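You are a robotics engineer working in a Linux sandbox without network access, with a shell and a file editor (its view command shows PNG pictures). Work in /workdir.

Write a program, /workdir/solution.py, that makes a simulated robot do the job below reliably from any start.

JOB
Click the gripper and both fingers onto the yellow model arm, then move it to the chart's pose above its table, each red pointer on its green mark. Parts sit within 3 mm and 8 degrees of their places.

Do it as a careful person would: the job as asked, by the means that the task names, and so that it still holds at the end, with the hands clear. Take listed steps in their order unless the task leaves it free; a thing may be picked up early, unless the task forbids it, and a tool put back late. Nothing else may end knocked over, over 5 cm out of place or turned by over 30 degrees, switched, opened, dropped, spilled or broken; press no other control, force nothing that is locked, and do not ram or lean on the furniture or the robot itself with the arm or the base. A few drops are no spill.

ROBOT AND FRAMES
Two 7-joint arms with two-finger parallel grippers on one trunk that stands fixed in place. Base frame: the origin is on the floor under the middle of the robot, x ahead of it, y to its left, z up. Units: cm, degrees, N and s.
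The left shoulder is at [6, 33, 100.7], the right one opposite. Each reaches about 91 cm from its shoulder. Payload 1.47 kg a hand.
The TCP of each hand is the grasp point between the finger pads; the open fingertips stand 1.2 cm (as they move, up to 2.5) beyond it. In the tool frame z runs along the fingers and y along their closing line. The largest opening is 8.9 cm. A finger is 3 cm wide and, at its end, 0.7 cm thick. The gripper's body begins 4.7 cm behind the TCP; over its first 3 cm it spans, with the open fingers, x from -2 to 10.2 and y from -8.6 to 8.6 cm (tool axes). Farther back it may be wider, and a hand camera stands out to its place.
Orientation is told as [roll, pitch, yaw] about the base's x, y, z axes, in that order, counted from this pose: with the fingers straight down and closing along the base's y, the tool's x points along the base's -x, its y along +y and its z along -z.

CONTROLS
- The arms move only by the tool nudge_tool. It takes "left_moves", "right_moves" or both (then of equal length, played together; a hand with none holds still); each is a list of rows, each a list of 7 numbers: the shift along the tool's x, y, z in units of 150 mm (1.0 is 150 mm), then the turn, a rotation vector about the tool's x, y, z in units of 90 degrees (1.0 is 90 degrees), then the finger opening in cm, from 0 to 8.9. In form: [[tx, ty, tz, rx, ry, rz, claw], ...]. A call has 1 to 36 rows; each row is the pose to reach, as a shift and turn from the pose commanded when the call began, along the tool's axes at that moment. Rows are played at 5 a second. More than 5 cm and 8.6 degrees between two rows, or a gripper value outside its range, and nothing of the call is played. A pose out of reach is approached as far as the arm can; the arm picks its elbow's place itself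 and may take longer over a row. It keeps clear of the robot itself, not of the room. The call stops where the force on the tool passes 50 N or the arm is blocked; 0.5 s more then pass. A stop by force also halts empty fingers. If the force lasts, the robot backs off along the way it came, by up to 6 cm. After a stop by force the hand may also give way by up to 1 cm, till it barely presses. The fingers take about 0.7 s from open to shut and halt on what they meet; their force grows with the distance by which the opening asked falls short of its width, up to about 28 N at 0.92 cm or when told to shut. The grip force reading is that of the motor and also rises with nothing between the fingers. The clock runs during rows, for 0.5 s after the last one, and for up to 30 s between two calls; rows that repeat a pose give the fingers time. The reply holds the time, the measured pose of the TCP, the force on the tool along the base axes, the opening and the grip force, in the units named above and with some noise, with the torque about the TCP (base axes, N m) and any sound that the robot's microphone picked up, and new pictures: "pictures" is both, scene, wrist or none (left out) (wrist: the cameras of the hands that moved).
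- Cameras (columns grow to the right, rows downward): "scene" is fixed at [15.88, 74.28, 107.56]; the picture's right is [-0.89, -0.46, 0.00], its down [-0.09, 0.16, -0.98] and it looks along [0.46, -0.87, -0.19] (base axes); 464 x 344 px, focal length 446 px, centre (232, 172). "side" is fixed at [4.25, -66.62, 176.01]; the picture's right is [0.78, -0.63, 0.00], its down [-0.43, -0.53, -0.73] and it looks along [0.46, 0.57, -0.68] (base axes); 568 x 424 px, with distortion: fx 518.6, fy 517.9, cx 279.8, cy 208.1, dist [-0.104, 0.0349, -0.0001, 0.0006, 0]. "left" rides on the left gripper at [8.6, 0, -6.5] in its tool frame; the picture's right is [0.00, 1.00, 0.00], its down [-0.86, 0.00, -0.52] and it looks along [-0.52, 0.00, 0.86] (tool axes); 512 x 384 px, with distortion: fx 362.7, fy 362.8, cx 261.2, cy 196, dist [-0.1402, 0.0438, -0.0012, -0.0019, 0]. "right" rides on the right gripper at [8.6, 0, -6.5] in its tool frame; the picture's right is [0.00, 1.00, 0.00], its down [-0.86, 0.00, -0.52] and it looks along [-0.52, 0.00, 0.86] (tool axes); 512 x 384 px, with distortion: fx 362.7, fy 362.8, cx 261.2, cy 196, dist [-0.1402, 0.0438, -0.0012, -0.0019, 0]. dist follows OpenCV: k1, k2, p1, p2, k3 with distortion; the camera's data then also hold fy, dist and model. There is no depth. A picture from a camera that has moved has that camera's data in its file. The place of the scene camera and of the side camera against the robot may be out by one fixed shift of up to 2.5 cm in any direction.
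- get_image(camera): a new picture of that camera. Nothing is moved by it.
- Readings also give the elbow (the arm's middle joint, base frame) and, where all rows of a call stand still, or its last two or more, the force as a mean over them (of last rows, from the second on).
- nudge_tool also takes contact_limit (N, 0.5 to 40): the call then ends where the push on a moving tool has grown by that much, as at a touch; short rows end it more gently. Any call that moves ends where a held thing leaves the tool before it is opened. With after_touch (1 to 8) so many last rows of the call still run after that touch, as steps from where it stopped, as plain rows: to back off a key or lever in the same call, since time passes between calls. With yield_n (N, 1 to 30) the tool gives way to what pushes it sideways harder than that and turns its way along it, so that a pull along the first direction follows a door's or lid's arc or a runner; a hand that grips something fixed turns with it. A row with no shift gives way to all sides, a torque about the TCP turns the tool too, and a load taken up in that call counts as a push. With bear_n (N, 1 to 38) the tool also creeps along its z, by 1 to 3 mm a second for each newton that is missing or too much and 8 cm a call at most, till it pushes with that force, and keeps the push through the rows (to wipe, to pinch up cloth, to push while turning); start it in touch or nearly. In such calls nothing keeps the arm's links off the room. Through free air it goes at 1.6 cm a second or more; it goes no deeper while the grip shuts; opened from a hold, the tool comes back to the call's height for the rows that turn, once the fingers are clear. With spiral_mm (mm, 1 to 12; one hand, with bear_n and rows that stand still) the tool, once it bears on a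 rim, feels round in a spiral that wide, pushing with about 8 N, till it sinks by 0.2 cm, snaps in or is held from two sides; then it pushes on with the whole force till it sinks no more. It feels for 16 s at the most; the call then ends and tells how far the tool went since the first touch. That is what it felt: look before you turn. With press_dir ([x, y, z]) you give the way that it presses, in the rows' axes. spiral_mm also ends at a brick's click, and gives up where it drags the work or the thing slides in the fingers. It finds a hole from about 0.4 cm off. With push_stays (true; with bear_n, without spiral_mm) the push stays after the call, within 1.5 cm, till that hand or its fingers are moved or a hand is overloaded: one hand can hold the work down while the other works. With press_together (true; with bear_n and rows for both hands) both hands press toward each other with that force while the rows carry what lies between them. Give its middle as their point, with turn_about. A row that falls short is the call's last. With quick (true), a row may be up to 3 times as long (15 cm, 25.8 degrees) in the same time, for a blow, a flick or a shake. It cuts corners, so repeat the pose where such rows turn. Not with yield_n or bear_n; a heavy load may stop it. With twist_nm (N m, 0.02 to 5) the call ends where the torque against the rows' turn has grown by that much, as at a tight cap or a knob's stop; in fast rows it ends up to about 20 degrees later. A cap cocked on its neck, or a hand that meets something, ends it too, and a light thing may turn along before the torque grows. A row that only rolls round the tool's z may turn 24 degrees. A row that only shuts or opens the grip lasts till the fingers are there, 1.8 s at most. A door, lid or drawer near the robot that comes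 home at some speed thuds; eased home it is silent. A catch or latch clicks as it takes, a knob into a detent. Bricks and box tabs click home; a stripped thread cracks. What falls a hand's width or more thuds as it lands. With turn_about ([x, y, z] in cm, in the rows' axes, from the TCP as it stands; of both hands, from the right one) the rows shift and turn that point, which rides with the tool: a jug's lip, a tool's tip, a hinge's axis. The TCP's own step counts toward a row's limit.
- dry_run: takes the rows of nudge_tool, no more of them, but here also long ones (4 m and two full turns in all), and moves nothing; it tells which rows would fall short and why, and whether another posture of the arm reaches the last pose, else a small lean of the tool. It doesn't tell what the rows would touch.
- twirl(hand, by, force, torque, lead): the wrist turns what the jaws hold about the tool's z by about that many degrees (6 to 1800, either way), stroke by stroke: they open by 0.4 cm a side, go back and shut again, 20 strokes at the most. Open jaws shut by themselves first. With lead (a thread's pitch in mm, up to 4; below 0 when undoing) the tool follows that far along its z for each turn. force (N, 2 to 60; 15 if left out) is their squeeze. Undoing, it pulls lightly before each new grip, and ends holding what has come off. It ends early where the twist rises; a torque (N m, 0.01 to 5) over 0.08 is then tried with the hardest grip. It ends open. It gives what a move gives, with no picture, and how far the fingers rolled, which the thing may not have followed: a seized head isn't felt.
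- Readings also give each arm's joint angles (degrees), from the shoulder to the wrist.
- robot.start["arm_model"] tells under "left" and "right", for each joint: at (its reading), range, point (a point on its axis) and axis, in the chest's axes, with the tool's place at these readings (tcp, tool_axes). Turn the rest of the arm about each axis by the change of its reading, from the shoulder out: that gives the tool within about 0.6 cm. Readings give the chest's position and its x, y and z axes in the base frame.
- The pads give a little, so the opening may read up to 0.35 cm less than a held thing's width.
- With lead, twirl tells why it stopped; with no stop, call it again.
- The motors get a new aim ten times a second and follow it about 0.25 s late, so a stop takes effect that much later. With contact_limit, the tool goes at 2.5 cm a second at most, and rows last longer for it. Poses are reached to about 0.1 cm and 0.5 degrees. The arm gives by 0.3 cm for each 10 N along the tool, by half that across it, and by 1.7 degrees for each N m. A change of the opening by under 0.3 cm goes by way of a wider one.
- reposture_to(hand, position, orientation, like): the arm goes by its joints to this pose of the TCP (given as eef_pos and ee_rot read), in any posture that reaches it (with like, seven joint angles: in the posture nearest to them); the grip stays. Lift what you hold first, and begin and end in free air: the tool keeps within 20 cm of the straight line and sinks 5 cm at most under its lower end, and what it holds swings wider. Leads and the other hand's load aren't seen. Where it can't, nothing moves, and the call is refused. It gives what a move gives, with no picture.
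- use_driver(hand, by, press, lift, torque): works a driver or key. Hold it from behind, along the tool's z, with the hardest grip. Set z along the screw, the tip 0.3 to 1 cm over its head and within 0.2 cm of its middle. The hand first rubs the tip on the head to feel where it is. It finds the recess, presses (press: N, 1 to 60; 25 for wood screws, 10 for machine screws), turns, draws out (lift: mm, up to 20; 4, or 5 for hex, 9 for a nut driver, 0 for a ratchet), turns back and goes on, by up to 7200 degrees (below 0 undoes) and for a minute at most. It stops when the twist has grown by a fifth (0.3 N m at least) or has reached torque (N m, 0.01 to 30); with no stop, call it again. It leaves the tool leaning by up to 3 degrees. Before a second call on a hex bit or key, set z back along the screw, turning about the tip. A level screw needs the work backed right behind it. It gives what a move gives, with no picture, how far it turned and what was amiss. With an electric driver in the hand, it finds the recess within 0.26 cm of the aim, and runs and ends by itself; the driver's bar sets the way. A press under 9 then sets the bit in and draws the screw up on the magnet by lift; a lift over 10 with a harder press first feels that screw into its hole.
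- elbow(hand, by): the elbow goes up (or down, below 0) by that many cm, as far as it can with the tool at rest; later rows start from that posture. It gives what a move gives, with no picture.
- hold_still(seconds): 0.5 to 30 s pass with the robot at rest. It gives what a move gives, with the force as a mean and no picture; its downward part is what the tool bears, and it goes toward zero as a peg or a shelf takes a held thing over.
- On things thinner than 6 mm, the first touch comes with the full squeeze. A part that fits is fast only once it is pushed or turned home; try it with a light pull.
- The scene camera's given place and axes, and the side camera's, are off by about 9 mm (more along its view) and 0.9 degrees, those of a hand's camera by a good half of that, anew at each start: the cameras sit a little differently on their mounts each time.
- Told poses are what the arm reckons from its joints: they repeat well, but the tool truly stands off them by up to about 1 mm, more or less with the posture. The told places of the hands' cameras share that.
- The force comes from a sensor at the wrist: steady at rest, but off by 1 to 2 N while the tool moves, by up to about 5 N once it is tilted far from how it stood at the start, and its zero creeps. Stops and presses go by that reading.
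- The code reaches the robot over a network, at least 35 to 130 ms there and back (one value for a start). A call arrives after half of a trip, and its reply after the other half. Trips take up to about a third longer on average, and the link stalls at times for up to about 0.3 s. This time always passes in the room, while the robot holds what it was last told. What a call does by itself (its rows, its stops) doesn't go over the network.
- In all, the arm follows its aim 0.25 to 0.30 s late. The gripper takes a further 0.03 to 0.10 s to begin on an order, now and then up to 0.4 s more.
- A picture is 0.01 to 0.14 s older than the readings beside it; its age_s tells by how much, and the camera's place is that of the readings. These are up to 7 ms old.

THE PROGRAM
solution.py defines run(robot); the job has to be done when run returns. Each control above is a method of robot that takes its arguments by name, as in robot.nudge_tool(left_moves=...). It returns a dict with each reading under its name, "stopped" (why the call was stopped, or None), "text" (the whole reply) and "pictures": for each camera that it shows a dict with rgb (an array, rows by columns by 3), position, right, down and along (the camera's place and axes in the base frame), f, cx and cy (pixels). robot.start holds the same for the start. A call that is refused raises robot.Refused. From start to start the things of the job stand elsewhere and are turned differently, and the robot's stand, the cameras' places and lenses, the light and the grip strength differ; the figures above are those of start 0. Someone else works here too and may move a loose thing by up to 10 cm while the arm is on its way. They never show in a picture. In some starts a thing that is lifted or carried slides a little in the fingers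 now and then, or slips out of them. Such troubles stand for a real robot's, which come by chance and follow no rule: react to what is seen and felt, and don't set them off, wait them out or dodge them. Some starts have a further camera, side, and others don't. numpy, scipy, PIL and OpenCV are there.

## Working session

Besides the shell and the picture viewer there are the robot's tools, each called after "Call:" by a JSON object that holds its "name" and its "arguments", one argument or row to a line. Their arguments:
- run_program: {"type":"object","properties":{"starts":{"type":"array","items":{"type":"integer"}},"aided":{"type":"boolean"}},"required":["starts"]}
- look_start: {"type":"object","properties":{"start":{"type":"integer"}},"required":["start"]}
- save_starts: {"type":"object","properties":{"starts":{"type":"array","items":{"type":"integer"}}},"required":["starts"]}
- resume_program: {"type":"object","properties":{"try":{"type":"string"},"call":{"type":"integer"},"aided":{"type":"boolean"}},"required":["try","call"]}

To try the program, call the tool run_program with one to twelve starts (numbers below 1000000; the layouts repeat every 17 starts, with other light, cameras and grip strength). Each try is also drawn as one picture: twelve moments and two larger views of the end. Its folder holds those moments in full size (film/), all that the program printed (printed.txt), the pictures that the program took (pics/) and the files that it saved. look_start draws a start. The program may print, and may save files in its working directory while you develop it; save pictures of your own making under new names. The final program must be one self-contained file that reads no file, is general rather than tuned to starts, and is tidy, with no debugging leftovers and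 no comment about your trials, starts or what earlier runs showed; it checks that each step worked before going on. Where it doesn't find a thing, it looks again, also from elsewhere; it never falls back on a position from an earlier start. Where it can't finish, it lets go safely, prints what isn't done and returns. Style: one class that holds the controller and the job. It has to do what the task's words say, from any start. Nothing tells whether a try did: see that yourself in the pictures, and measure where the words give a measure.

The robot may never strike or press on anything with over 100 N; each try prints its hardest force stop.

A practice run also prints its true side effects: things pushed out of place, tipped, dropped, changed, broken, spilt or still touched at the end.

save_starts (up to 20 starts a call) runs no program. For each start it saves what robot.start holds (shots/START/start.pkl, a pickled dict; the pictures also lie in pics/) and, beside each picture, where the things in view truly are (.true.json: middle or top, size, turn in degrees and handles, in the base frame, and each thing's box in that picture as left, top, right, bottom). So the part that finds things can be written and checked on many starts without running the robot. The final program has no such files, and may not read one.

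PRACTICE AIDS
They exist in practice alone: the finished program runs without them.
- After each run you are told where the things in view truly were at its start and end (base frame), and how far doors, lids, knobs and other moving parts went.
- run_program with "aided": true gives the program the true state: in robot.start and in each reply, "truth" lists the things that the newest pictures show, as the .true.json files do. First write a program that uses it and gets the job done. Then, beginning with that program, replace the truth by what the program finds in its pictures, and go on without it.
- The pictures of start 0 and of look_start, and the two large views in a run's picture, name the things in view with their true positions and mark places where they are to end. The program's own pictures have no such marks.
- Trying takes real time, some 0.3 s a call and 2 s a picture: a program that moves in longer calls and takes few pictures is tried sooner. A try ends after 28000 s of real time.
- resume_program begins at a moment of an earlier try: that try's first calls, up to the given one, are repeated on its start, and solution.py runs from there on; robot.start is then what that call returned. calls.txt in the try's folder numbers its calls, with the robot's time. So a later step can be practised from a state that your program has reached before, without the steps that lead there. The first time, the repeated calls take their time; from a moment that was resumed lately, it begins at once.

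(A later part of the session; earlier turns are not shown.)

View /workdir/tmp/a.png

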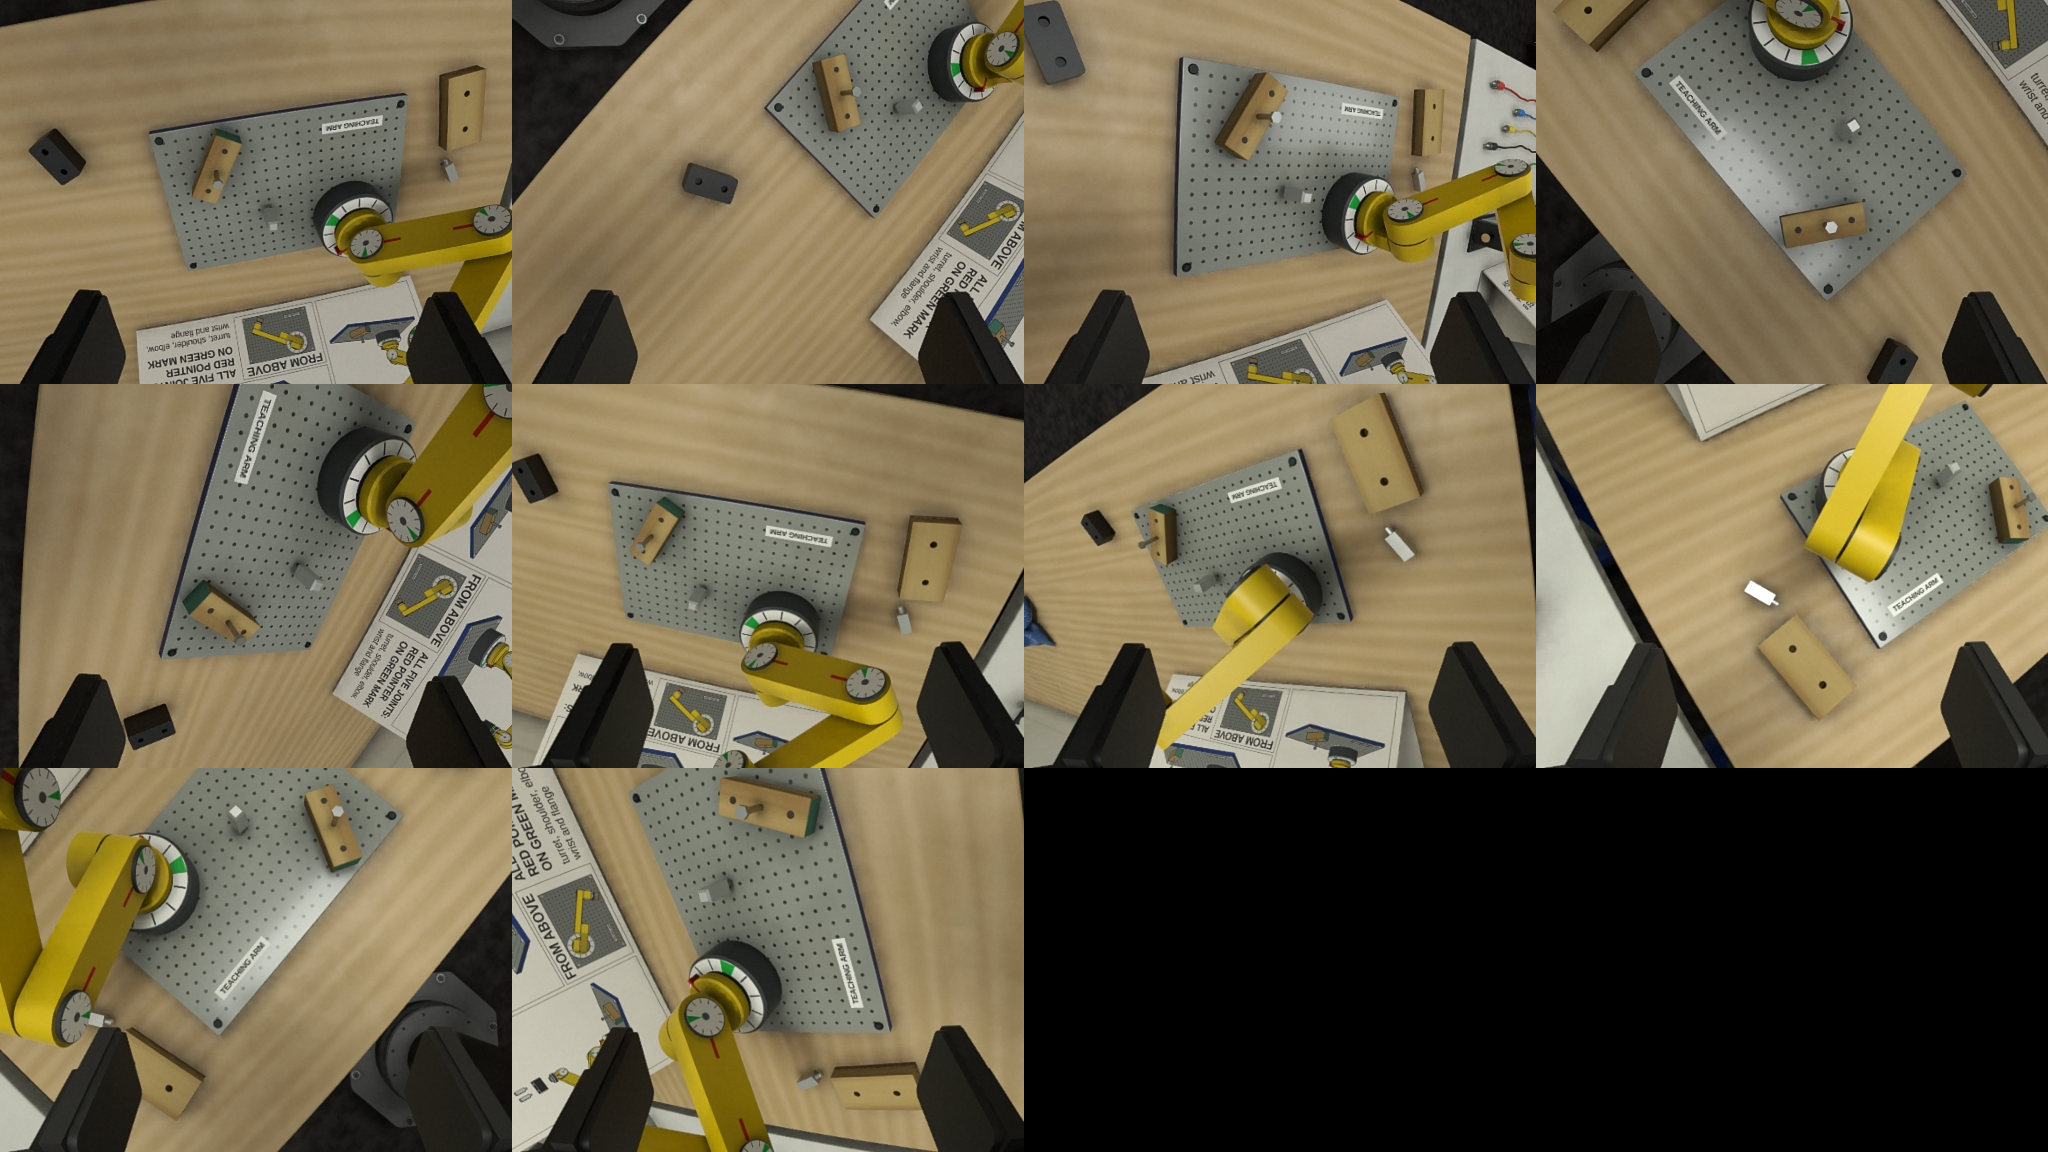

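Call:
{"name": "run_program", "arguments": {
  "starts": [0,1,2,3,4,5,6,7,8,9,10,11],
  "aided": true
}}

```text
start 0: the program ran to its end; ended at 53 s after 44 calls; force stops 0; side effects: none; picture: runs/010_start0/film.png
truly, at the start (base frame, cm): model gripper middle [45.7, -7.4, 75.2], turned -105.0 degrees; model finger middle [75.9, 25.9, 75.9], turned -60.0 degrees; model finger middle [48.7, 8.4, 75.9], turned 123.0 degrees; model forearm middle [64.1, 10.6, 92.2], turned to 120.0 degrees (shut 0.0, open 120.0); model arm flange middle [65.5, 4.7, 98.5], turned to 0.0 degrees (shut -30.0, open 150.0); model arm wrist middle [65.5, 4.7, 96.2], turned to -60.0 degrees (shut -90.0, open 120.0); model arm boom middle [63.1, 8.9, 86.3], turned to -60.0 degrees (shut -60.0, open 60.0); red hose plug middle [46.4, 40.3, 74.7], turned -7.0 degrees; parts block middle [57.7, 20.0, 74.9], turned -90.0 degrees; black hose plug middle [57.2, 41.3, 74.7], turned -7.0 degrees; model arm turret middle [66.8, 5.4, 81.9], turned to 30.0 degrees (shut -120.0, open 120.0); yellow hose plug middle [53.6, 47.8, 74.7], turned -7.0 degrees
truly, at the end (base frame, cm): model gripper middle [45.7, -7.4, 75.2], turned -105.0 degrees; model finger middle [75.9, 25.9, 75.9], turned -60.0 degrees; model finger middle [48.7, 8.4, 75.9], turned 123.0 degrees; model arm wrist middle [65.5, 4.7, 96.2], turned to -60.0 degrees (shut -90.0, open 120.0); model arm flange middle [65.5, 4.7, 98.5], turned to 0.0 degrees (shut -30.0, open 150.0); model forearm middle [64.1, 10.6, 92.2], turned to 120.0 degrees (shut 0.0, open 120.0); model arm boom middle [63.1, 8.9, 86.3], turned to -60.0 degrees (shut -60.0, open 60.0); model arm turret middle [66.8, 5.4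, 81.9], turned to 30.0 degrees (shut -120.0, open 120.0); parts block middle [57.7, 20.0, 74.9], turned -90.0 degrees; model arm chart middle [84.5, -14.8, 87.3], turned -101.0 degrees
truly, parts that move: model forearm turns from 0 (shut) to 120 (open) degrees: 120 at the start, 120 to 120 on the way, 120 at the end; model arm flange turns from -30 (shut) to 150 (open) degrees: 0 at the start, 0 to 0 on the way, 0 at the end; model arm wrist turns from -90 (shut) to 120 (open) degrees: -60 at the start, -60 to -60 on the way, -60 at the end; model arm boom turns from -60 (shut) to 60 (open) degrees: -60 at the start, -60 to -60 on the way, -60 at the end; model arm turret turns from -120 (shut) to 120 (open) degrees: 30 at the start, 30 to 30 on the way, 30 at the end
kit 0.4491197081474127 [66.28  5.47 75.  ]
kit [66.69  4.99 74.87] -0.06660497328222632 [array([-0.14,  0.08, -0.24,  0.09, -0.02, -0.37]), array([-0.1 , -0.56, -0.33, -0.26,  0.68,  0.03])]
real 65 s, of which robot 61 s; calls 44

start 1: the program ran to its end; ended at 48 s after 43 calls; force stops 0; side effects: none; picture: runs/010_start1/film.png
truly, at the start (base frame, cm): model gripper middle [29.0, -4.3, 75.2], turned -146.0 degrees; model finger middle [25.6, 8.9, 75.9], turned -30.0 degrees; model finger middle [37.4, 8.9, 76.9], turned 103.0 degrees; model forearm middle [44.1, 25.6, 92.2], turned to 120.0 degrees (shut 0.0, open 120.0); model arm flange middle [45.5, 19.7, 98.5], turned to 0.0 degrees (shut -30.0, open 150.0); model arm wrist middle [45.5, 19.7, 96.2], turned to -60.0 degrees (shut -90.0, open 120.0); model arm boom middle [43.1, 23.9, 86.3], turned to -60.0 degrees (shut -60.0, open 60.0); model arm turret middle [46.8, 20.4, 81.9], turned to 30.0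 degrees (shut -120.0, open 120.0); parts block middle [37.7, 35.0, 74.9], turned -90.0 degrees; black hose plug middle [37.2, 56.3, 74.7], turned -7.0 degrees; model arm chart middle [70.1, -4.8, 87.3], turned -99.0 degrees; red hose plug middle [26.4, 55.3, 74.7], turned -7.0 degrees; green hose plug middle [40.8, 65.8, 74.7], turned -7.0 degrees; yellow hose plug middle [33.6, 62.8, 74.7], turned -7.0 degrees
truly, at the end (base frame, cm): model gripper middle [29.0, -4.3, 75.2], turned -146.0 degrees; model finger middle [25.6, 8.9, 75.9], turned -30.0 degrees; model finger middle [37.4, 8.9, 76.9], turned 103.0 degrees; model arm wrist middle [45.5, 19.7, 96.2], turned to -60.0 degrees (shut -90.0, open 120.0); model arm flange middle [45.5, 19.7, 98.5], turned to 0.0 degrees (shut -30.0, open 150.0); model forearm middle [44.1, 25.6, 92.2], turned to 120.0 degrees (shut 0.0, open 120.0); model arm boom middle [43.1, 23.9, 86.3], turned to -60.0 degrees (shut -60.0, open 60.0); model arm turret middle [46.8, 20.4, 81.9], turned to 30.0 degrees (shut -120.0, open 120.0); parts block middle [37.7, 35.0, 74.9], turned -90.0 degrees
truly, parts that move: model forearm turns from 0 (shut) to 120 (open) degrees: 120 at the start, 120 to 120 on the way, 120 at the end; model arm flange turns from -30 (shut) to 150 (open) degrees: 0 at the start, 0 to 0 on the way, 0 at the end; model arm wrist turns from -90 (shut) to 120 (open) degrees: -60 at the start, -60 to -60 on the way, -60 at the end; model arm boom turns from -60 (shut) to 60 (open) degrees: -60 at the start, -60 to -60 on the way, -60 at the end; model arm turret turns from -120 (shut) to 120 (open) degrees: 30 at the start, 30 to 30 on the way, 30 at the end
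kit 0 None
kit 0.36024146277586794 [46.49 19.88 75.  ]
kit [46.72 20.02 74.86] 0.03484298296752366 [array([ 0.29, -0.35, -0.17,  0.92,  0.16,  0.15]), array([ 0.01, -0.28,  0.51, -0.53,  0.18, -0.07])]
real 41 s, of which robot 38 s; calls 43

start 2: the program ran to its end; ended at 46 s after 38 calls; force stops 0; side effects: none; picture: runs/010_start2/film.png
truly, at the start (base frame, cm): model gripper middle [47.1, -7.7, 75.2], turned -74.0 degrees; model finger middle [58.5, -5.4, 76.9], turned -58.0 degrees; model finger middle [48.9, -13.1, 75.9], turned -95.0 degrees; model forearm middle [64.1, 0.6, 92.2], turned to 120.0 degrees (shut 0.0, open 120.0); model arm flange middle [65.5, -5.3, 98.5], turned to 0.0 degrees (shut -30.0, open 150.0); model arm wrist middle [65.5, -5.3, 96.2], turned to -60.0 degrees (shut -90.0, open 120.0); model arm boom middle [63.1, -1.1, 86.3], turned to -60.0 degrees (shut -60.0, open 60.0); parts block middle [57.7, 10.0, 74.9], turned -90.0 degrees; model arm turret middle [66.8, -4.6, 81.9], turned to 30.0 degrees (shut -120.0, open 120.0); red hose plug middle [46.4, 30.3, 74.7], turned -7.0 degrees; black hose plug middle [57.2, 31.3, 74.7], turned -7.0 degrees
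truly, at the end (base frame, cm): model gripper middle [47.1, -7.7, 75.2], turned -74.0 degrees; model finger middle [58.5, -5.4, 76.9], turned -58.0 degrees; model finger middle [48.9, -13.1, 75.9], turned -95.0 degrees; model arm wrist middle [65.5, -5.3, 96.2], turned to -60.0 degrees (shut -90.0, open 120.0); model arm flange middle [65.5, -5.3, 98.5], turned to 0.0 degrees (shut -30.0, open 150.0); model forearm middle [64.1, 0.6, 92.2], turned to 120.0 degrees (shut 0.0, open 120.0); model arm boom middle [63.1, -1.1, 86.3], turned to -60.0 degrees (shut -60.0, open 60.0); model arm turret middle [66.8, -4.6, 81.9], turned to 30.0 degrees (shut -120.0, open 120.0); parts block middle [57.7, 10.0, 74.9], turned -90.0 degrees
truly, parts that move: model forearm turns from 0 (shut) to 120 (open) degrees: 120 at the start, 120 to 120 on the way, 120 at the end; model arm flange turns from -30 (shut) to 150 (open) degrees: 0 at the start, 0 to 0 on the way, 0 at the end; model arm wrist turns from -90 (shut) to 120 (open) degrees: -60 at the start, -60 to -60 on the way, -60 at the end; model arm boom turns from -60 (shut) to 60 (open) degrees: -60 at the start, -60 to -60 on the way, -60 at the end; model arm turret turns from -120 (shut) to 120 (open) degrees: 30 at the start, 30 to 30 on the way, 30 at the end
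kit 0.5285496821746513 [66.2  -4.59 75.  ]
kit [66.47 -4.92 74.61] 0.5629893050179735 [array([ 0.1 , -0.01,  0.16, -0.02, -0.04,  0.05]), array([-0.2 , -0.3 , -0.38,  0.07,  0.01, -0.52])]
real 62 s, of which robot 57 s; calls 38

start 3: the program ran to its end; ended at 58 s after 45 calls; force stops 0; side effects: none; picture: runs/010_start3/film.png
truly, at the start (base frame, cm): model gripper middle [50.4, -16.1, 75.2], turned 95.0 degrees; model finger middle [39.9, -0.8, 75.9], turned 6.0 degrees; model finger middle [54.1, 12.9, 76.9], turned 150.0 degrees; model arm flange middle [55.5, 19.7, 98.5], turned to 0.0 degrees (shut -30.0, open 150.0); model arm wrist middle [55.5, 19.7, 96.2], turned to -60.0 degrees (shut -90.0, open 120.0); model forearm middle [54.1, 25.6, 92.2], turned to 120.0 degrees (shut 0.0, open 120.0); model arm boom middle [53.1, 23.9, 86.3], turned to -60.0 degrees (shut -60.0, open 60.0); model arm turret middle [56.8, 20.4, 81.9], turned to 30.0 degrees (shut -120.0, open 120.0); model arm chart middle [77.5, -7.8, 87.3], turned -76.0 degrees; parts block middle [47.7, 35.0, 74.9], turned -90.0 degrees
truly, at the end (base frame, cm): model gripper middle [50.4, -16.1, 75.2], turned 95.0 degrees; model finger middle [39.9, -0.8, 75.9], turned 6.0 degrees; model finger middle [54.1, 12.9, 76.9], turned 150.0 degrees; model arm wrist middle [55.5, 19.7, 96.2], turned to -60.0 degrees (shut -90.0, open 120.0); model arm flange middle [55.5, 19.7, 98.5], turned to 0.0 degrees (shut -30.0, open 150.0); model forearm middle [54.1, 25.6, 92.2], turned to 120.0 degrees (shut 0.0, open 120.0); model arm boom middle [53.1, 23.9, 86.3], turned to -60.0 degrees (shut -60.0, open 60.0); model arm turret middle [56.8, 20.4, 81.9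], turned to 30.0 degrees (shut -120.0, open 120.0); parts block middle [47.7, 35.0, 74.9], turned -90.0 degrees
truly, parts that move: model arm flange turns from -30 (shut) to 150 (open) degrees: 0 at the start, 0 to 0 on the way, 0 at the end; model arm wrist turns from -90 (shut) to 120 (open) degrees: -60 at the start, -60 to -60 on the way, -60 at the end; model forearm turns from 0 (shut) to 120 (open) degrees: 120 at the start, 120 to 120 on the way, 120 at the end; model arm boom turns from -60 (shut) to 60 (open) degrees: -60 at the start, -60 to -60 on the way, -60 at the end; model arm turret turns from -120 (shut) to 120 (open) degrees: 30 at the start, 30 to 30 on the way, 30 at the end
kit 0.6920545532248661 [56.5  19.48 75.  ]
REFUSED it found no way there; nothing moved
kit [56.68 20.11 74.97] -0.006154106520627439 [array([ 0.21,  0.63, -0.55,  0.58,  0.54,  0.39]), array([ 0.58, -0.66, -0.41,  0.08,  0.69, -0.12])]
real 46 s, of which robot 43 s; calls 45

start 4: the program ran to its end; ended at 64 s after 48 calls; force stops 0; side effects: none; picture: runs/010_start4/film.png
truly, at the start (base frame, cm): model gripper middle [51.7, -20.5, 75.2], turned 115.0 degrees; model finger middle [39.9, 4.7, 76.9], turned -179.0 degrees; model finger middle [49.9, 20.1, 75.9], turned 55.0 degrees; model forearm middle [44.1, 15.6, 92.2], turned to 120.0 degrees (shut 0.0, open 120.0); model arm flange middle [45.5, 9.7, 98.5], turned to 0.0 degrees (shut -30.0, open 150.0); model arm wrist middle [45.5, 9.7, 96.2], turned to -60.0 degrees (shut -90.0, open 120.0); model arm boom middle [43.1, 13.9, 86.3], turned to -60.0 degrees (shut -60.0, open 60.0); model arm turret middle [46.8, 10.4, 81.9], turned to 30.0 degrees (shut -120.0, open 120.0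); parts block middle [37.7, 25.0, 74.9], turned -90.0 degrees; model arm chart middle [69.8, -17.1, 87.3], turned -87.0 degrees; black hose plug middle [37.2, 46.3, 74.7], turned -7.0 degrees; red hose plug middle [26.4, 45.3, 74.7], turned -7.0 degrees; yellow hose plug middle [33.6, 52.8, 74.7], turned -7.0 degrees
truly, at the end (base frame, cm): model gripper middle [51.7, -20.5, 75.2], turned 115.0 degrees; model finger middle [39.9, 4.7, 76.9], turned -179.0 degrees; model finger middle [49.9, 20.1, 75.9], turned 55.0 degrees; model arm wrist middle [45.5, 9.7, 96.2], turned to -60.0 degrees (shut -90.0, open 120.0); model arm flange middle [45.5, 9.7, 98.5], turned to 0.0 degrees (shut -30.0, open 150.0); model arm boom middle [43.1, 13.9, 86.3], turned to -60.0 degrees (shut -60.0, open 60.0); model forearm middle [44.1, 15.6, 92.2], turned to 120.0 degrees (shut 0.0, open 120.0); model arm turret middle [46.8, 10.4, 81.9], turned to 30.0 degrees (shut -120.0, open 120.0); parts block middle [37.7, 25.0, 74.9], turned -90.0 degrees
truly, parts that move: model forearm turns from 0 (shut) to 120 (open) degrees: 120 at the start, 120 to 120 on the way, 120 at the end; model arm flange turns from -30 (shut) to 150 (open) degrees: 0 at the start, 0 to 0 on the way, 0 at the end; model arm wrist turns from -90 (shut) to 120 (open) degrees: -60 at the start, -60 to -60 on the way, -60 at the end; model arm boom turns from -60 (shut) to 60 (open) degrees: -60 at the start, -60 to -60 on the way, -60 at the end; model arm turret turns from -120 (shut) to 120 (open) degrees: 30 at the start, 30 to 30 on the way, 30 at the end
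kit 0.1016772185978573 [46.57  8.76 75.  ]
kit 0.20237714919776756 [45.68  9.28 75.  ]
kit 0.6655860018116835 [46.76  8.77 75.  ]
kit [46.57  9.4  75.38] -0.6197507015817592 [array([ 0.47,  0.27,  0.31,  0.54,  0.24, -0.03]), array([ 0.63,  0.04,  0.2 , -0.34, -0.03,  0.76])]
real 73 s, of which robot 69 s; calls 48

start 5: the program ran to its end; ended at 48 s after 38 calls; force stops 0; side effects: none; picture: runs/010_start5/film.png
truly, at the start (base frame, cm): model gripper middle [42.8, -3.5, 75.2], turned -10.0 degrees; model finger middle [43.5, 2.6, 75.9], turned 106.0 degrees; model finger middle [45.3, 17.6, 75.9], turned 139.0 degrees; model forearm middle [59.1, 5.6, 92.2], turned to 120.0 degrees (shut 0.0, open 120.0); model arm flange middle [60.5, -0.3, 98.5], turned to 0.0 degrees (shut -30.0, open 150.0); model arm wrist middle [60.5, -0.3, 96.2], turned to -60.0 degrees (shut -90.0, open 120.0); model arm boom middle [58.1, 3.9, 86.3], turned to -60.0 degrees (shut -60.0, open 60.0); parts block middle [52.7, 15.0, 74.9], turned -90.0 degrees; red hose plug middle [41.4, 35.3, 74.7], turned -7.0 degrees; model arm turret middle [61.8, 0.4, 81.9], turned to 30.0 degrees (shut -120.0, open 120.0); black hose plug middle [52.2, 36.3, 74.7], turned -7.0 degrees; yellow hose plug middle [48.6, 42.8, 74.7], turned -7.0 degrees; blue hose plug middle [45.0, 46.8, 74.7], turned -7.0 degrees
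truly, at the end (base frame, cm): model gripper middle [42.8, -3.5, 75.2], turned -10.0 degrees; model finger middle [43.5, 2.6, 75.9], turned 106.0 degrees; model finger middle [45.3, 17.6, 75.9], turned 139.0 degrees; model arm wrist middle [60.5, -0.3, 96.2], turned to -60.0 degrees (shut -90.0, open 120.0); model arm flange middle [60.5, -0.3, 98.5], turned to 0.0 degrees (shut -30.0, open 150.0); model forearm middle [59.1, 5.6, 92.2], turned to 120.0 degrees (shut 0.0, open 120.0); model arm boom middle [58.1, 3.9, 86.3], turned to -60.0 degrees (shut -60.0, open 60.0); model arm turret middle [61.8, 0.4, 81.9], turned to 30.0 degrees (shut -120.0, open 120.0); parts block middle [52.7, 15.0, 74.9], turned -90.0 degrees
truly, parts that move: model forearm turns from 0 (shut) to 120 (open) degrees: 120 at the start, 120 to 120 on the way, 120 at the end; model arm flange turns from -30 (shut) to 150 (open) degrees: 0 at the start, 0 to 0 on the way, 0 at the end; model arm wrist turns from -90 (shut) to 120 (open) degrees: -60 at the start, -60 to -60 on the way, -60 at the end; model arm boom turns from -60 (shut) to 60 (open) degrees: -60 at the start, -60 to -60 on the way, -60 at the end; model arm turret turns from -120 (shut) to 120 (open) degrees: 30 at the start, 30 to 30 on the way, 30 at the end
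kit 0.34680136234962167 [62.11 -0.74 75.  ]
kit 0.7272225344537446 [62.18  0.28 75.  ]
kit [61.77  0.06 74.86] 0.09618342393019932 [array([-0.12, -0.1 ,  0.92,  0.21,  0.59,  0.47]), array([ 0.08, -0.34,  0.98,  0.12, -0.29,  0.28])]
real 46 s, of which robot 42 s; calls 38

start 6: the program ran to its end; ended at 42 s after 37 calls; force stops 0; side effects: none; picture: runs/010_start6/film.png
truly, at the start (base frame, cm): model gripper middle [35.5, 2.7, 75.2], turned -94.0 degrees; model finger middle [38.0, 9.2, 75.9], turned -27.0 degrees; model finger middle [56.0, -2.5, 76.9], turned 153.0 degrees; model arm flange middle [55.5, 4.7, 98.5], turned to 0.0 degrees (shut -30.0, open 150.0); model arm wrist middle [55.5, 4.7, 96.2], turned to -60.0 degrees (shut -90.0, open 120.0); model forearm middle [54.1, 10.6, 92.2], turned to 120.0 degrees (shut 0.0, open 120.0); model arm boom middle [53.1, 8.9, 86.3], turned to -60.0 degrees (shut -60.0, open 60.0); model arm turret middle [56.8, 5.4, 81.9], turned to 30.0 degrees (shut -120.0, open 120.0); parts block middle [47.7, 20.0, 74.9], turned -90.0 degrees; red hose plug middle [36.4, 40.3, 74.7], turned -7.0 degrees
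truly, at the end (base frame, cm): model gripper middle [35.5, 2.7, 75.2], turned -94.0 degrees; model finger middle [38.0, 9.2, 75.9], turned -27.0 degrees; model finger middle [56.0, -2.5, 76.9], turned 153.0 degrees; model arm wrist middle [55.5, 4.7, 96.2], turned to -60.0 degrees (shut -90.0, open 120.0); model arm flange middle [55.5, 4.7, 98.5], turned to 0.0 degrees (shut -30.0, open 150.0); model forearm middle [54.1, 10.6, 92.2], turned to 120.0 degrees (shut 0.0, open 120.0); model arm boom middle [53.1, 8.9, 86.3], turned to -60.0 degrees (shut -60.0, open 60.0); model arm turret middle [56.8, 5.4, 81.9], turned to 30.0 degrees (shut -120.0, open 120.0); parts block middle [47.7, 20.0, 74.9], turned -90.0 degrees; model arm chart middle [75.8, -20.8, 87.3], turned -104.0 degrees
truly, parts that move: model arm flange turns from -30 (shut) to 150 (open) degrees: 0 at the start, 0 to 0 on the way, 0 at the end; model arm wrist turns from -90 (shut) to 120 (open) degrees: -60 at the start, -60 to -60 on the way, -60 at the end; model forearm turns from 0 (shut) to 120 (open) degrees: 120 at the start, 120 to 120 on the way, 120 at the end; model arm boom turns from -60 (shut) to 60 (open) degrees: -60 at the start, -60 to -60 on the way, -60 at the end; model arm turret turns from -120 (shut) to 120 (open) degrees: 30 at the start, 30 to 30 on the way, 30 at the end
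kit 0.632053372816746 [56.63  5.34 75.  ]
kit [56.72  5.   74.88] -0.06508410027699972 [array([ 0.16, -0.22, -0.59, -0.24, -0.14, -0.31]), array([ 0.14, -0.22, -0.13, -0.06,  0.23, -0.14])]
real 55 s, of which robot 52 s; calls 37

start 7: the program ran to its end; ended at 54 s after 42 calls; force stops 0; side effects: none; picture: runs/010_start7/film.png
truly, at the start (base frame, cm): model gripper middle [36.4, -31.2, 75.2], turned 81.0 degrees; model finger middle [40.3, 4.9, 75.9], turned -71.0 degrees; model finger middle [37.9, -21.4, 75.9], turned -179.0 degrees; model arm flange middle [55.5, -5.3, 98.5], turned to 0.0 degrees (shut -30.0, open 150.0); model forearm middle [54.1, 0.6, 92.2], turned to 120.0 degrees (shut 0.0, open 120.0); model arm wrist middle [55.5, -5.3, 96.2], turned to -60.0 degrees (shut -90.0, open 120.0); model arm boom middle [53.1, -1.1, 86.3], turned to -60.0 degrees (shut -60.0, open 60.0); model arm turret middle [56.8, -4.6, 81.9], turned to 30.0 degrees (shut -120.0, open 120.0); parts block middle [47.7, 10.0, 74.9], turned -90.0 degrees; red hose plug middle [36.4, 30.3, 74.7], turned -7.0 degrees; black hose plug middle [47.2, 31.3, 74.7], turned -7.0 degrees
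truly, at the end (base frame, cm): model gripper middle [36.4, -31.2, 75.2], turned 81.0 degrees; model finger middle [40.3, 4.9, 75.9], turned -71.0 degrees; model finger middle [37.9, -21.4, 75.9], turned -179.0 degrees; model arm wrist middle [55.5, -5.3, 96.2], turned to -60.0 degrees (shut -90.0, open 120.0); model arm flange middle [55.5, -5.3, 98.5], turned to 0.0 degrees (shut -30.0, open 150.0); model forearm middle [54.1, 0.6, 92.2], turned to 120.0 degrees (shut 0.0, open 120.0); model arm boom middle [53.1, -1.1, 86.3], turned to -60.0 degrees (shut -60.0, open 60.0); model arm turret middle [56.8, -4.6, 81.9], turned to 30.0 degrees (shut -120.0, open 120.0); parts block middle [47.7, 10.0, 74.9], turned -90.0 degrees; model arm chart middle [80.5, -21.2, 87.3], turned -94.0 degrees
truly, parts that move: model arm flange turns from -30 (shut) to 150 (open) degrees: 0 at the start, 0 to 0 on the way, 0 at the end; model forearm turns from 0 (shut) to 120 (open) degrees: 120 at the start, 120 to 120 on the way, 120 at the end; model arm wrist turns from -90 (shut) to 120 (open) degrees: -60 at the start, -60 to -60 on the way, -60 at the end; model arm boom turns from -60 (shut) to 60 (open) degrees: -60 at the start, -60 to -60 on the way, -60 at the end; model arm turret turns from -120 (shut) to 120 (open) degrees: 30 at the start, 30 to 30 on the way, 30 at the end
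kit 0.7065670182478804 [57.14 -4.69 75.  ]
kit [56.71 -4.95 74.93] 0.026046345617968834 [array([-0.41, -0.08,  0.38,  0.42, -0.08,  0.08]), array([ 0.43,  0.06,  0.53, -0.03, -0.1 ,  0.35])]
real 45 s, of which robot 42 s; calls 42

start 8: the program ran to its end; ended at 54 s after 44 calls; force stops 0; side effects: none; picture: runs/010_start8/film.png
truly, at the start (base frame, cm): model gripper middle [48.1, -24.6, 75.2], turned 83.0 degrees; model finger middle [56.1, 3.4, 76.9], turned 36.0 degrees; model finger middle [60.2, 7.4, 76.9], turned 8.0 degrees; model forearm middle [64.1, 15.6, 92.2], turned to 120.0 degrees (shut 0.0, open 120.0); model arm flange middle [65.5, 9.7, 98.5], turned to 0.0 degrees (shut -30.0, open 150.0); model arm wrist middle [65.5, 9.7, 96.2], turned to -60.0 degrees (shut -90.0, open 120.0); model arm boom middle [63.1, 13.9, 86.3], turned to -60.0 degrees (shut -60.0, open 60.0); parts block middle [57.7, 25.0, 74.9], turned -90.0 degrees; model arm turret middle [66.8, 10.4, 81.9], turned to 30.0 degrees (shut -120.0, open 120.0); red hose plug middle [46.4, 45.3, 74.7], turned -7.0 degrees; black hose plug middle [57.2, 46.3, 74.7], turned -7.0 degrees
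truly, at the end (base frame, cm): model gripper middle [48.1, -24.6, 75.2], turned 83.0 degrees; model finger middle [56.1, 3.4, 76.9], turned 36.0 degrees; model finger middle [60.2, 7.4, 76.9], turned 8.0 degrees; model arm wrist middle [65.5, 9.7, 96.2], turned to -60.0 degrees (shut -90.0, open 120.0); model arm flange middle [65.5, 9.7, 98.5], turned to 0.0 degrees (shut -30.0, open 150.0); model forearm middle [64.1, 15.6, 92.2], turned to 120.0 degrees (shut 0.0, open 120.0); model arm boom middle [63.1, 13.9, 86.3], turned to -60.0 degrees (shut -60.0, open 60.0); model arm turret middle [66.8, 10.4, 81.9], turned to 30.0 degrees (shut -120.0, open 120.0); parts block middle [57.7, 25.0, 74.9], turned -90.0 degrees; model arm chart middle [84.7, -11.1, 87.3], turned -100.0 degrees
truly, parts that move: model forearm turns from 0 (shut) to 120 (open) degrees: 120 at the start, 120 to 120 on the way, 120 at the end; model arm flange turns from -30 (shut) to 150 (open) degrees: 0 at the start, 0 to 0 on the way, 0 at the end; model arm wrist turns from -90 (shut) to 120 (open) degrees: -60 at the start, -60 to -60 on the way, -60 at the end; model arm boom turns from -60 (shut) to 60 (open) degrees: -60 at the start, -60 to -60 on the way, -60 at the end; model arm turret turns from -120 (shut) to 120 (open) degrees: 30 at the start, 30 to 30 on the way, 30 at the end
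kit 0.5945421971864333 [66.52  9.72 75.  ]
kit [66.78 10.04 74.91] 0.005595540537695341 [array([-0.26,  0.11,  1.07, -0.15,  0.37,  0.02]), array([-0.17, -0.07,  0.55, -0.04,  0.5 ,  0.5 ])]
real 49 s, of which robot 46 s; calls 44

start 9: the program ran to its end; ended at 49 s after 41 calls; force stops 0; side effects: none; picture: runs/010_start9/film.png
truly, at the start (base frame, cm): model gripper middle [52.9, -41.4, 75.2], turned 10.0 degrees; model finger middle [47.5, 0.2, 75.9], turned -32.0 degrees; model finger middle [42.7, -18.1, 75.9], turned 21.0 degrees; model forearm middle [64.1, 0.6, 92.2], turned to 120.0 degrees (shut 0.0, open 120.0); model arm flange middle [65.5, -5.3, 98.5], turned to 0.0 degrees (shut -30.0, open 150.0); model arm wrist middle [65.5, -5.3, 96.2], turned to -60.0 degrees (shut -90.0, open 120.0); model arm boom middle [63.1, -1.1, 86.3], turned to -60.0 degrees (shut -60.0, open 60.0); parts block middle [57.7, 10.0, 74.9], turned -90.0 degrees; model arm turret middle [66.8, -4.6, 81.9], turned to 30.0 degrees (shut -120.0, open 120.0); red hose plug middle [46.4, 30.3, 74.7], turned -7.0 degrees; model arm chart middle [83.1, -31.8, 87.3], turned -105.0 degrees
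truly, at the end (base frame, cm): model gripper middle [52.9, -41.4, 75.2], turned 10.0 degrees; model finger middle [47.5, 0.2, 75.9], turned -32.0 degrees; model finger middle [42.7, -18.1, 75.9], turned 21.0 degrees; model arm wrist middle [65.5, -5.3, 96.2], turned to -60.0 degrees (shut -90.0, open 120.0); model arm flange middle [65.5, -5.3, 98.5], turned to 0.0 degrees (shut -30.0, open 150.0); model forearm middle [64.1, 0.6, 92.2], turned to 120.0 degrees (shut 0.0, open 120.0); model arm boom middle [63.1, -1.1, 86.3], turned to -60.0 degrees (shut -60.0, open 60.0); model arm turret middle [66.8, -4.6, 81.9], turned to 30.0 degrees (shut -120.0, open 120.0); parts block middle [57.7, 10.0, 74.9], turned -90.0 degrees; model arm chart middle [83.1, -31.8, 87.3], turned -105.0 degrees
truly, parts that move: model forearm turns from 0 (shut) to 120 (open) degrees: 120 at the start, 120 to 120 on the way, 120 at the end; model arm flange turns from -30 (shut) to 150 (open) degrees: 0 at the start, 0 to 0 on the way, 0 at the end; model arm wrist turns from -90 (shut) to 120 (open) degrees: -60 at the start, -60 to -60 on the way, -60 at the end; model arm boom turns from -60 (shut) to 60 (open) degrees: -60 at the start, -60 to -60 on the way, -60 at the end; model arm turret turns from -120 (shut) to 120 (open) degrees: 30 at the start, 30 to 30 on the way, 30 at the end
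kit 0.5523376066897222 [65.6  -5.03 75.  ]
kit [66.49 -4.87 74.69] 0.6630142826136212 [array([ 0.28,  0.35,  0.8 , -0.26,  0.13, -0.34]), array([-0.35,  0.08,  0.64,  0.31, -0.4 , -0.4 ])]
real 61 s, of which robot 58 s; calls 41

start 10: the program ran to its end; ended at 73 s after 55 calls; force stops 0; side effects: none; picture: runs/010_start10/film.png
truly, at the start (base frame, cm): model gripper middle [67.0, -12.9, 75.2], turned -5.0 degrees; model finger middle [63.4, 18.4, 75.9], turned 60.0 degrees; model finger middle [52.3, 5.7, 76.9], turned 146.0 degrees; blue hose plug middle [45.0, 56.8, 74.7], turned -7.0 degrees; yellow hose plug middle [48.6, 52.8, 74.7], turned -7.0 degrees; red hose plug middle [41.4, 45.3, 74.7], turned -7.0 degrees; green hose plug middle [55.8, 55.8, 74.7], turned -7.0 degrees; black hose plug middle [52.2, 46.3, 74.7], turned -7.0 degrees
truly, at the end (base frame, cm): model gripper middle [67.0, -12.9, 75.2], turned -5.0 degrees; model finger middle [63.4, 18.4, 75.9], turned 60.0 degrees; model finger middle [52.3, 5.7, 76.9], turned 146.0 degrees; model arm wrist middle [60.5, 9.7, 96.2], turned to -60.0 degrees (shut -90.0, open 120.0); model arm flange middle [60.5, 9.7, 98.5], turned to 0.0 degrees (shut -30.0, open 150.0); model forearm middle [59.1, 15.6, 92.2], turned to 120.0 degrees (shut 0.0, open 120.0); model arm boom middle [58.1, 13.9, 86.3], turned to -60.0 degrees (shut -60.0, open 60.0); model arm turret middle [61.8, 10.4, 81.9], turned to 30.0 degrees (shut -120.0, open 120.0); parts block middle [52.7, 25.0, 74.9], turned -90.0 degrees; model arm chart middle [83.9, -11.2, 87.3], turned -93.0 degrees
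truly, parts that move: model forearm turns from 0 (shut) to 120 (open) degrees: 120 at the start, 120 to 120 on the way, 120 at the end; model arm flange turns from -30 (shut) to 150 (open) degrees: 0 at the start, 0 to 0 on the way, 0 at the end; model arm wrist turns from -90 (shut) to 120 (open) degrees: -60 at the start, -60 to -60 on the way, -60 at the end; model arm boom turns from -60 (shut) to 60 (open) degrees: -60 at the start, -60 to -60 on the way, -60 at the end; model arm turret turns from -120 (shut) to 120 (open) degrees: 30 at the start, 30 to 30 on the way, 30 at the end
kit 0 None
kit 0 None
kit 0.6370037728410946 [61.08 10.87 75.  ]
kit [61.63 10.03 74.57] -0.3096252470039765 [array([ 0.34,  0.19,  0.16,  0.19, -0.89,  0.3 ]), array([-0.5 ,  0.14,  1.04, -1.04,  0.44,  0.35])]
real 57 s, of which robot 54 s; calls 55

start 11: the program ran to its end; ended at 61 s after 47 calls; force stops 0; side effects: none; picture: runs/010_start11/film.png
truly, at the start (base frame, cm): model gripper middle [45.2, -36.0, 75.2], turned -58.0 degrees; model finger middle [48.2, -30.6, 75.9], turned -43.0 degrees; model finger middle [67.6, 2.4, 75.9], turned 100.0 degrees; model arm flange middle [65.5, -10.3, 98.5], turned to 0.0 degrees (shut -30.0, open 150.0); model forearm middle [64.1, -4.4, 92.2], turned to 120.0 degrees (shut 0.0, open 120.0); model arm wrist middle [65.5, -10.3, 96.2], turned to -60.0 degrees (shut -90.0, open 120.0); model arm boom middle [63.1, -6.1, 86.3], turned to -60.0 degrees (shut -60.0, open 60.0); model arm turret middle [66.8, -9.6, 81.9], turned to 30.0 degrees (shut -120.0, open 120.0); parts block middle [57.7, 5.0, 74.9], turned -90.0 degrees; red hose plug middle [46.4, 25.3, 74.7], turned -7.0 degrees
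truly, at the end (base frame, cm): model gripper middle [45.2, -36.0, 75.2], turned -58.0 degrees; model finger middle [48.2, -30.6, 75.9], turned -43.0 degrees; model finger middle [67.6, 2.4, 75.9], turned 100.0 degrees; model arm wrist middle [65.5, -10.3, 96.2], turned to -60.0 degrees (shut -90.0, open 120.0); model arm flange middle [65.5, -10.3, 98.5], turned to 0.0 degrees (shut -30.0, open 150.0); model forearm middle [64.1, -4.4, 92.2], turned to 120.0 degrees (shut 0.0, open 120.0); model arm boom middle [63.1, -6.1, 86.3], turned to -60.0 degrees (shut -60.0, open 60.0); model arm turret middle [66.8, -9.6, 81.9], turned to 30.0 degrees (shut -120.0, open 120.0); parts block middle [57.7, 5.0, 74.9], turned -90.0 degrees; model arm chart middle [88.2, -24.1, 87.3], turned -90.0 degrees
truly, parts that move: model arm flange turns from -30 (shut) to 150 (open) degrees: 0 at the start, 0 to 0 on the way, 0 at the end; model forearm turns from 0 (shut) to 120 (open) degrees: 120 at the start, 120 to 120 on the way, 120 at the end; model arm wrist turns from -90 (shut) to 120 (open) degrees: -60 at the start, -60 to -60 on the way, -60 at the end; model arm boom turns from -60 (shut) to 60 (open) degrees: -60 at the start, -60 to -60 on the way, -60 at the end; model arm turret turns from -120 (shut) to 120 (open) degrees: 30 at the start, 30 to 30 on the way, 30 at the end
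kit 0.69935304653209 [65.9 -9.9 75. ]
kit [66.63 -9.95 75.07] -0.04759570071538322 [array([ 0.07,  0.37,  0.22, -0.3 , -0.18, -0.27]), array([ 0.03,  0.1 ,  0.01, -0.13, -0.05, -0.3 ])]
real 49 s, of which robot 46 s; calls 47
```

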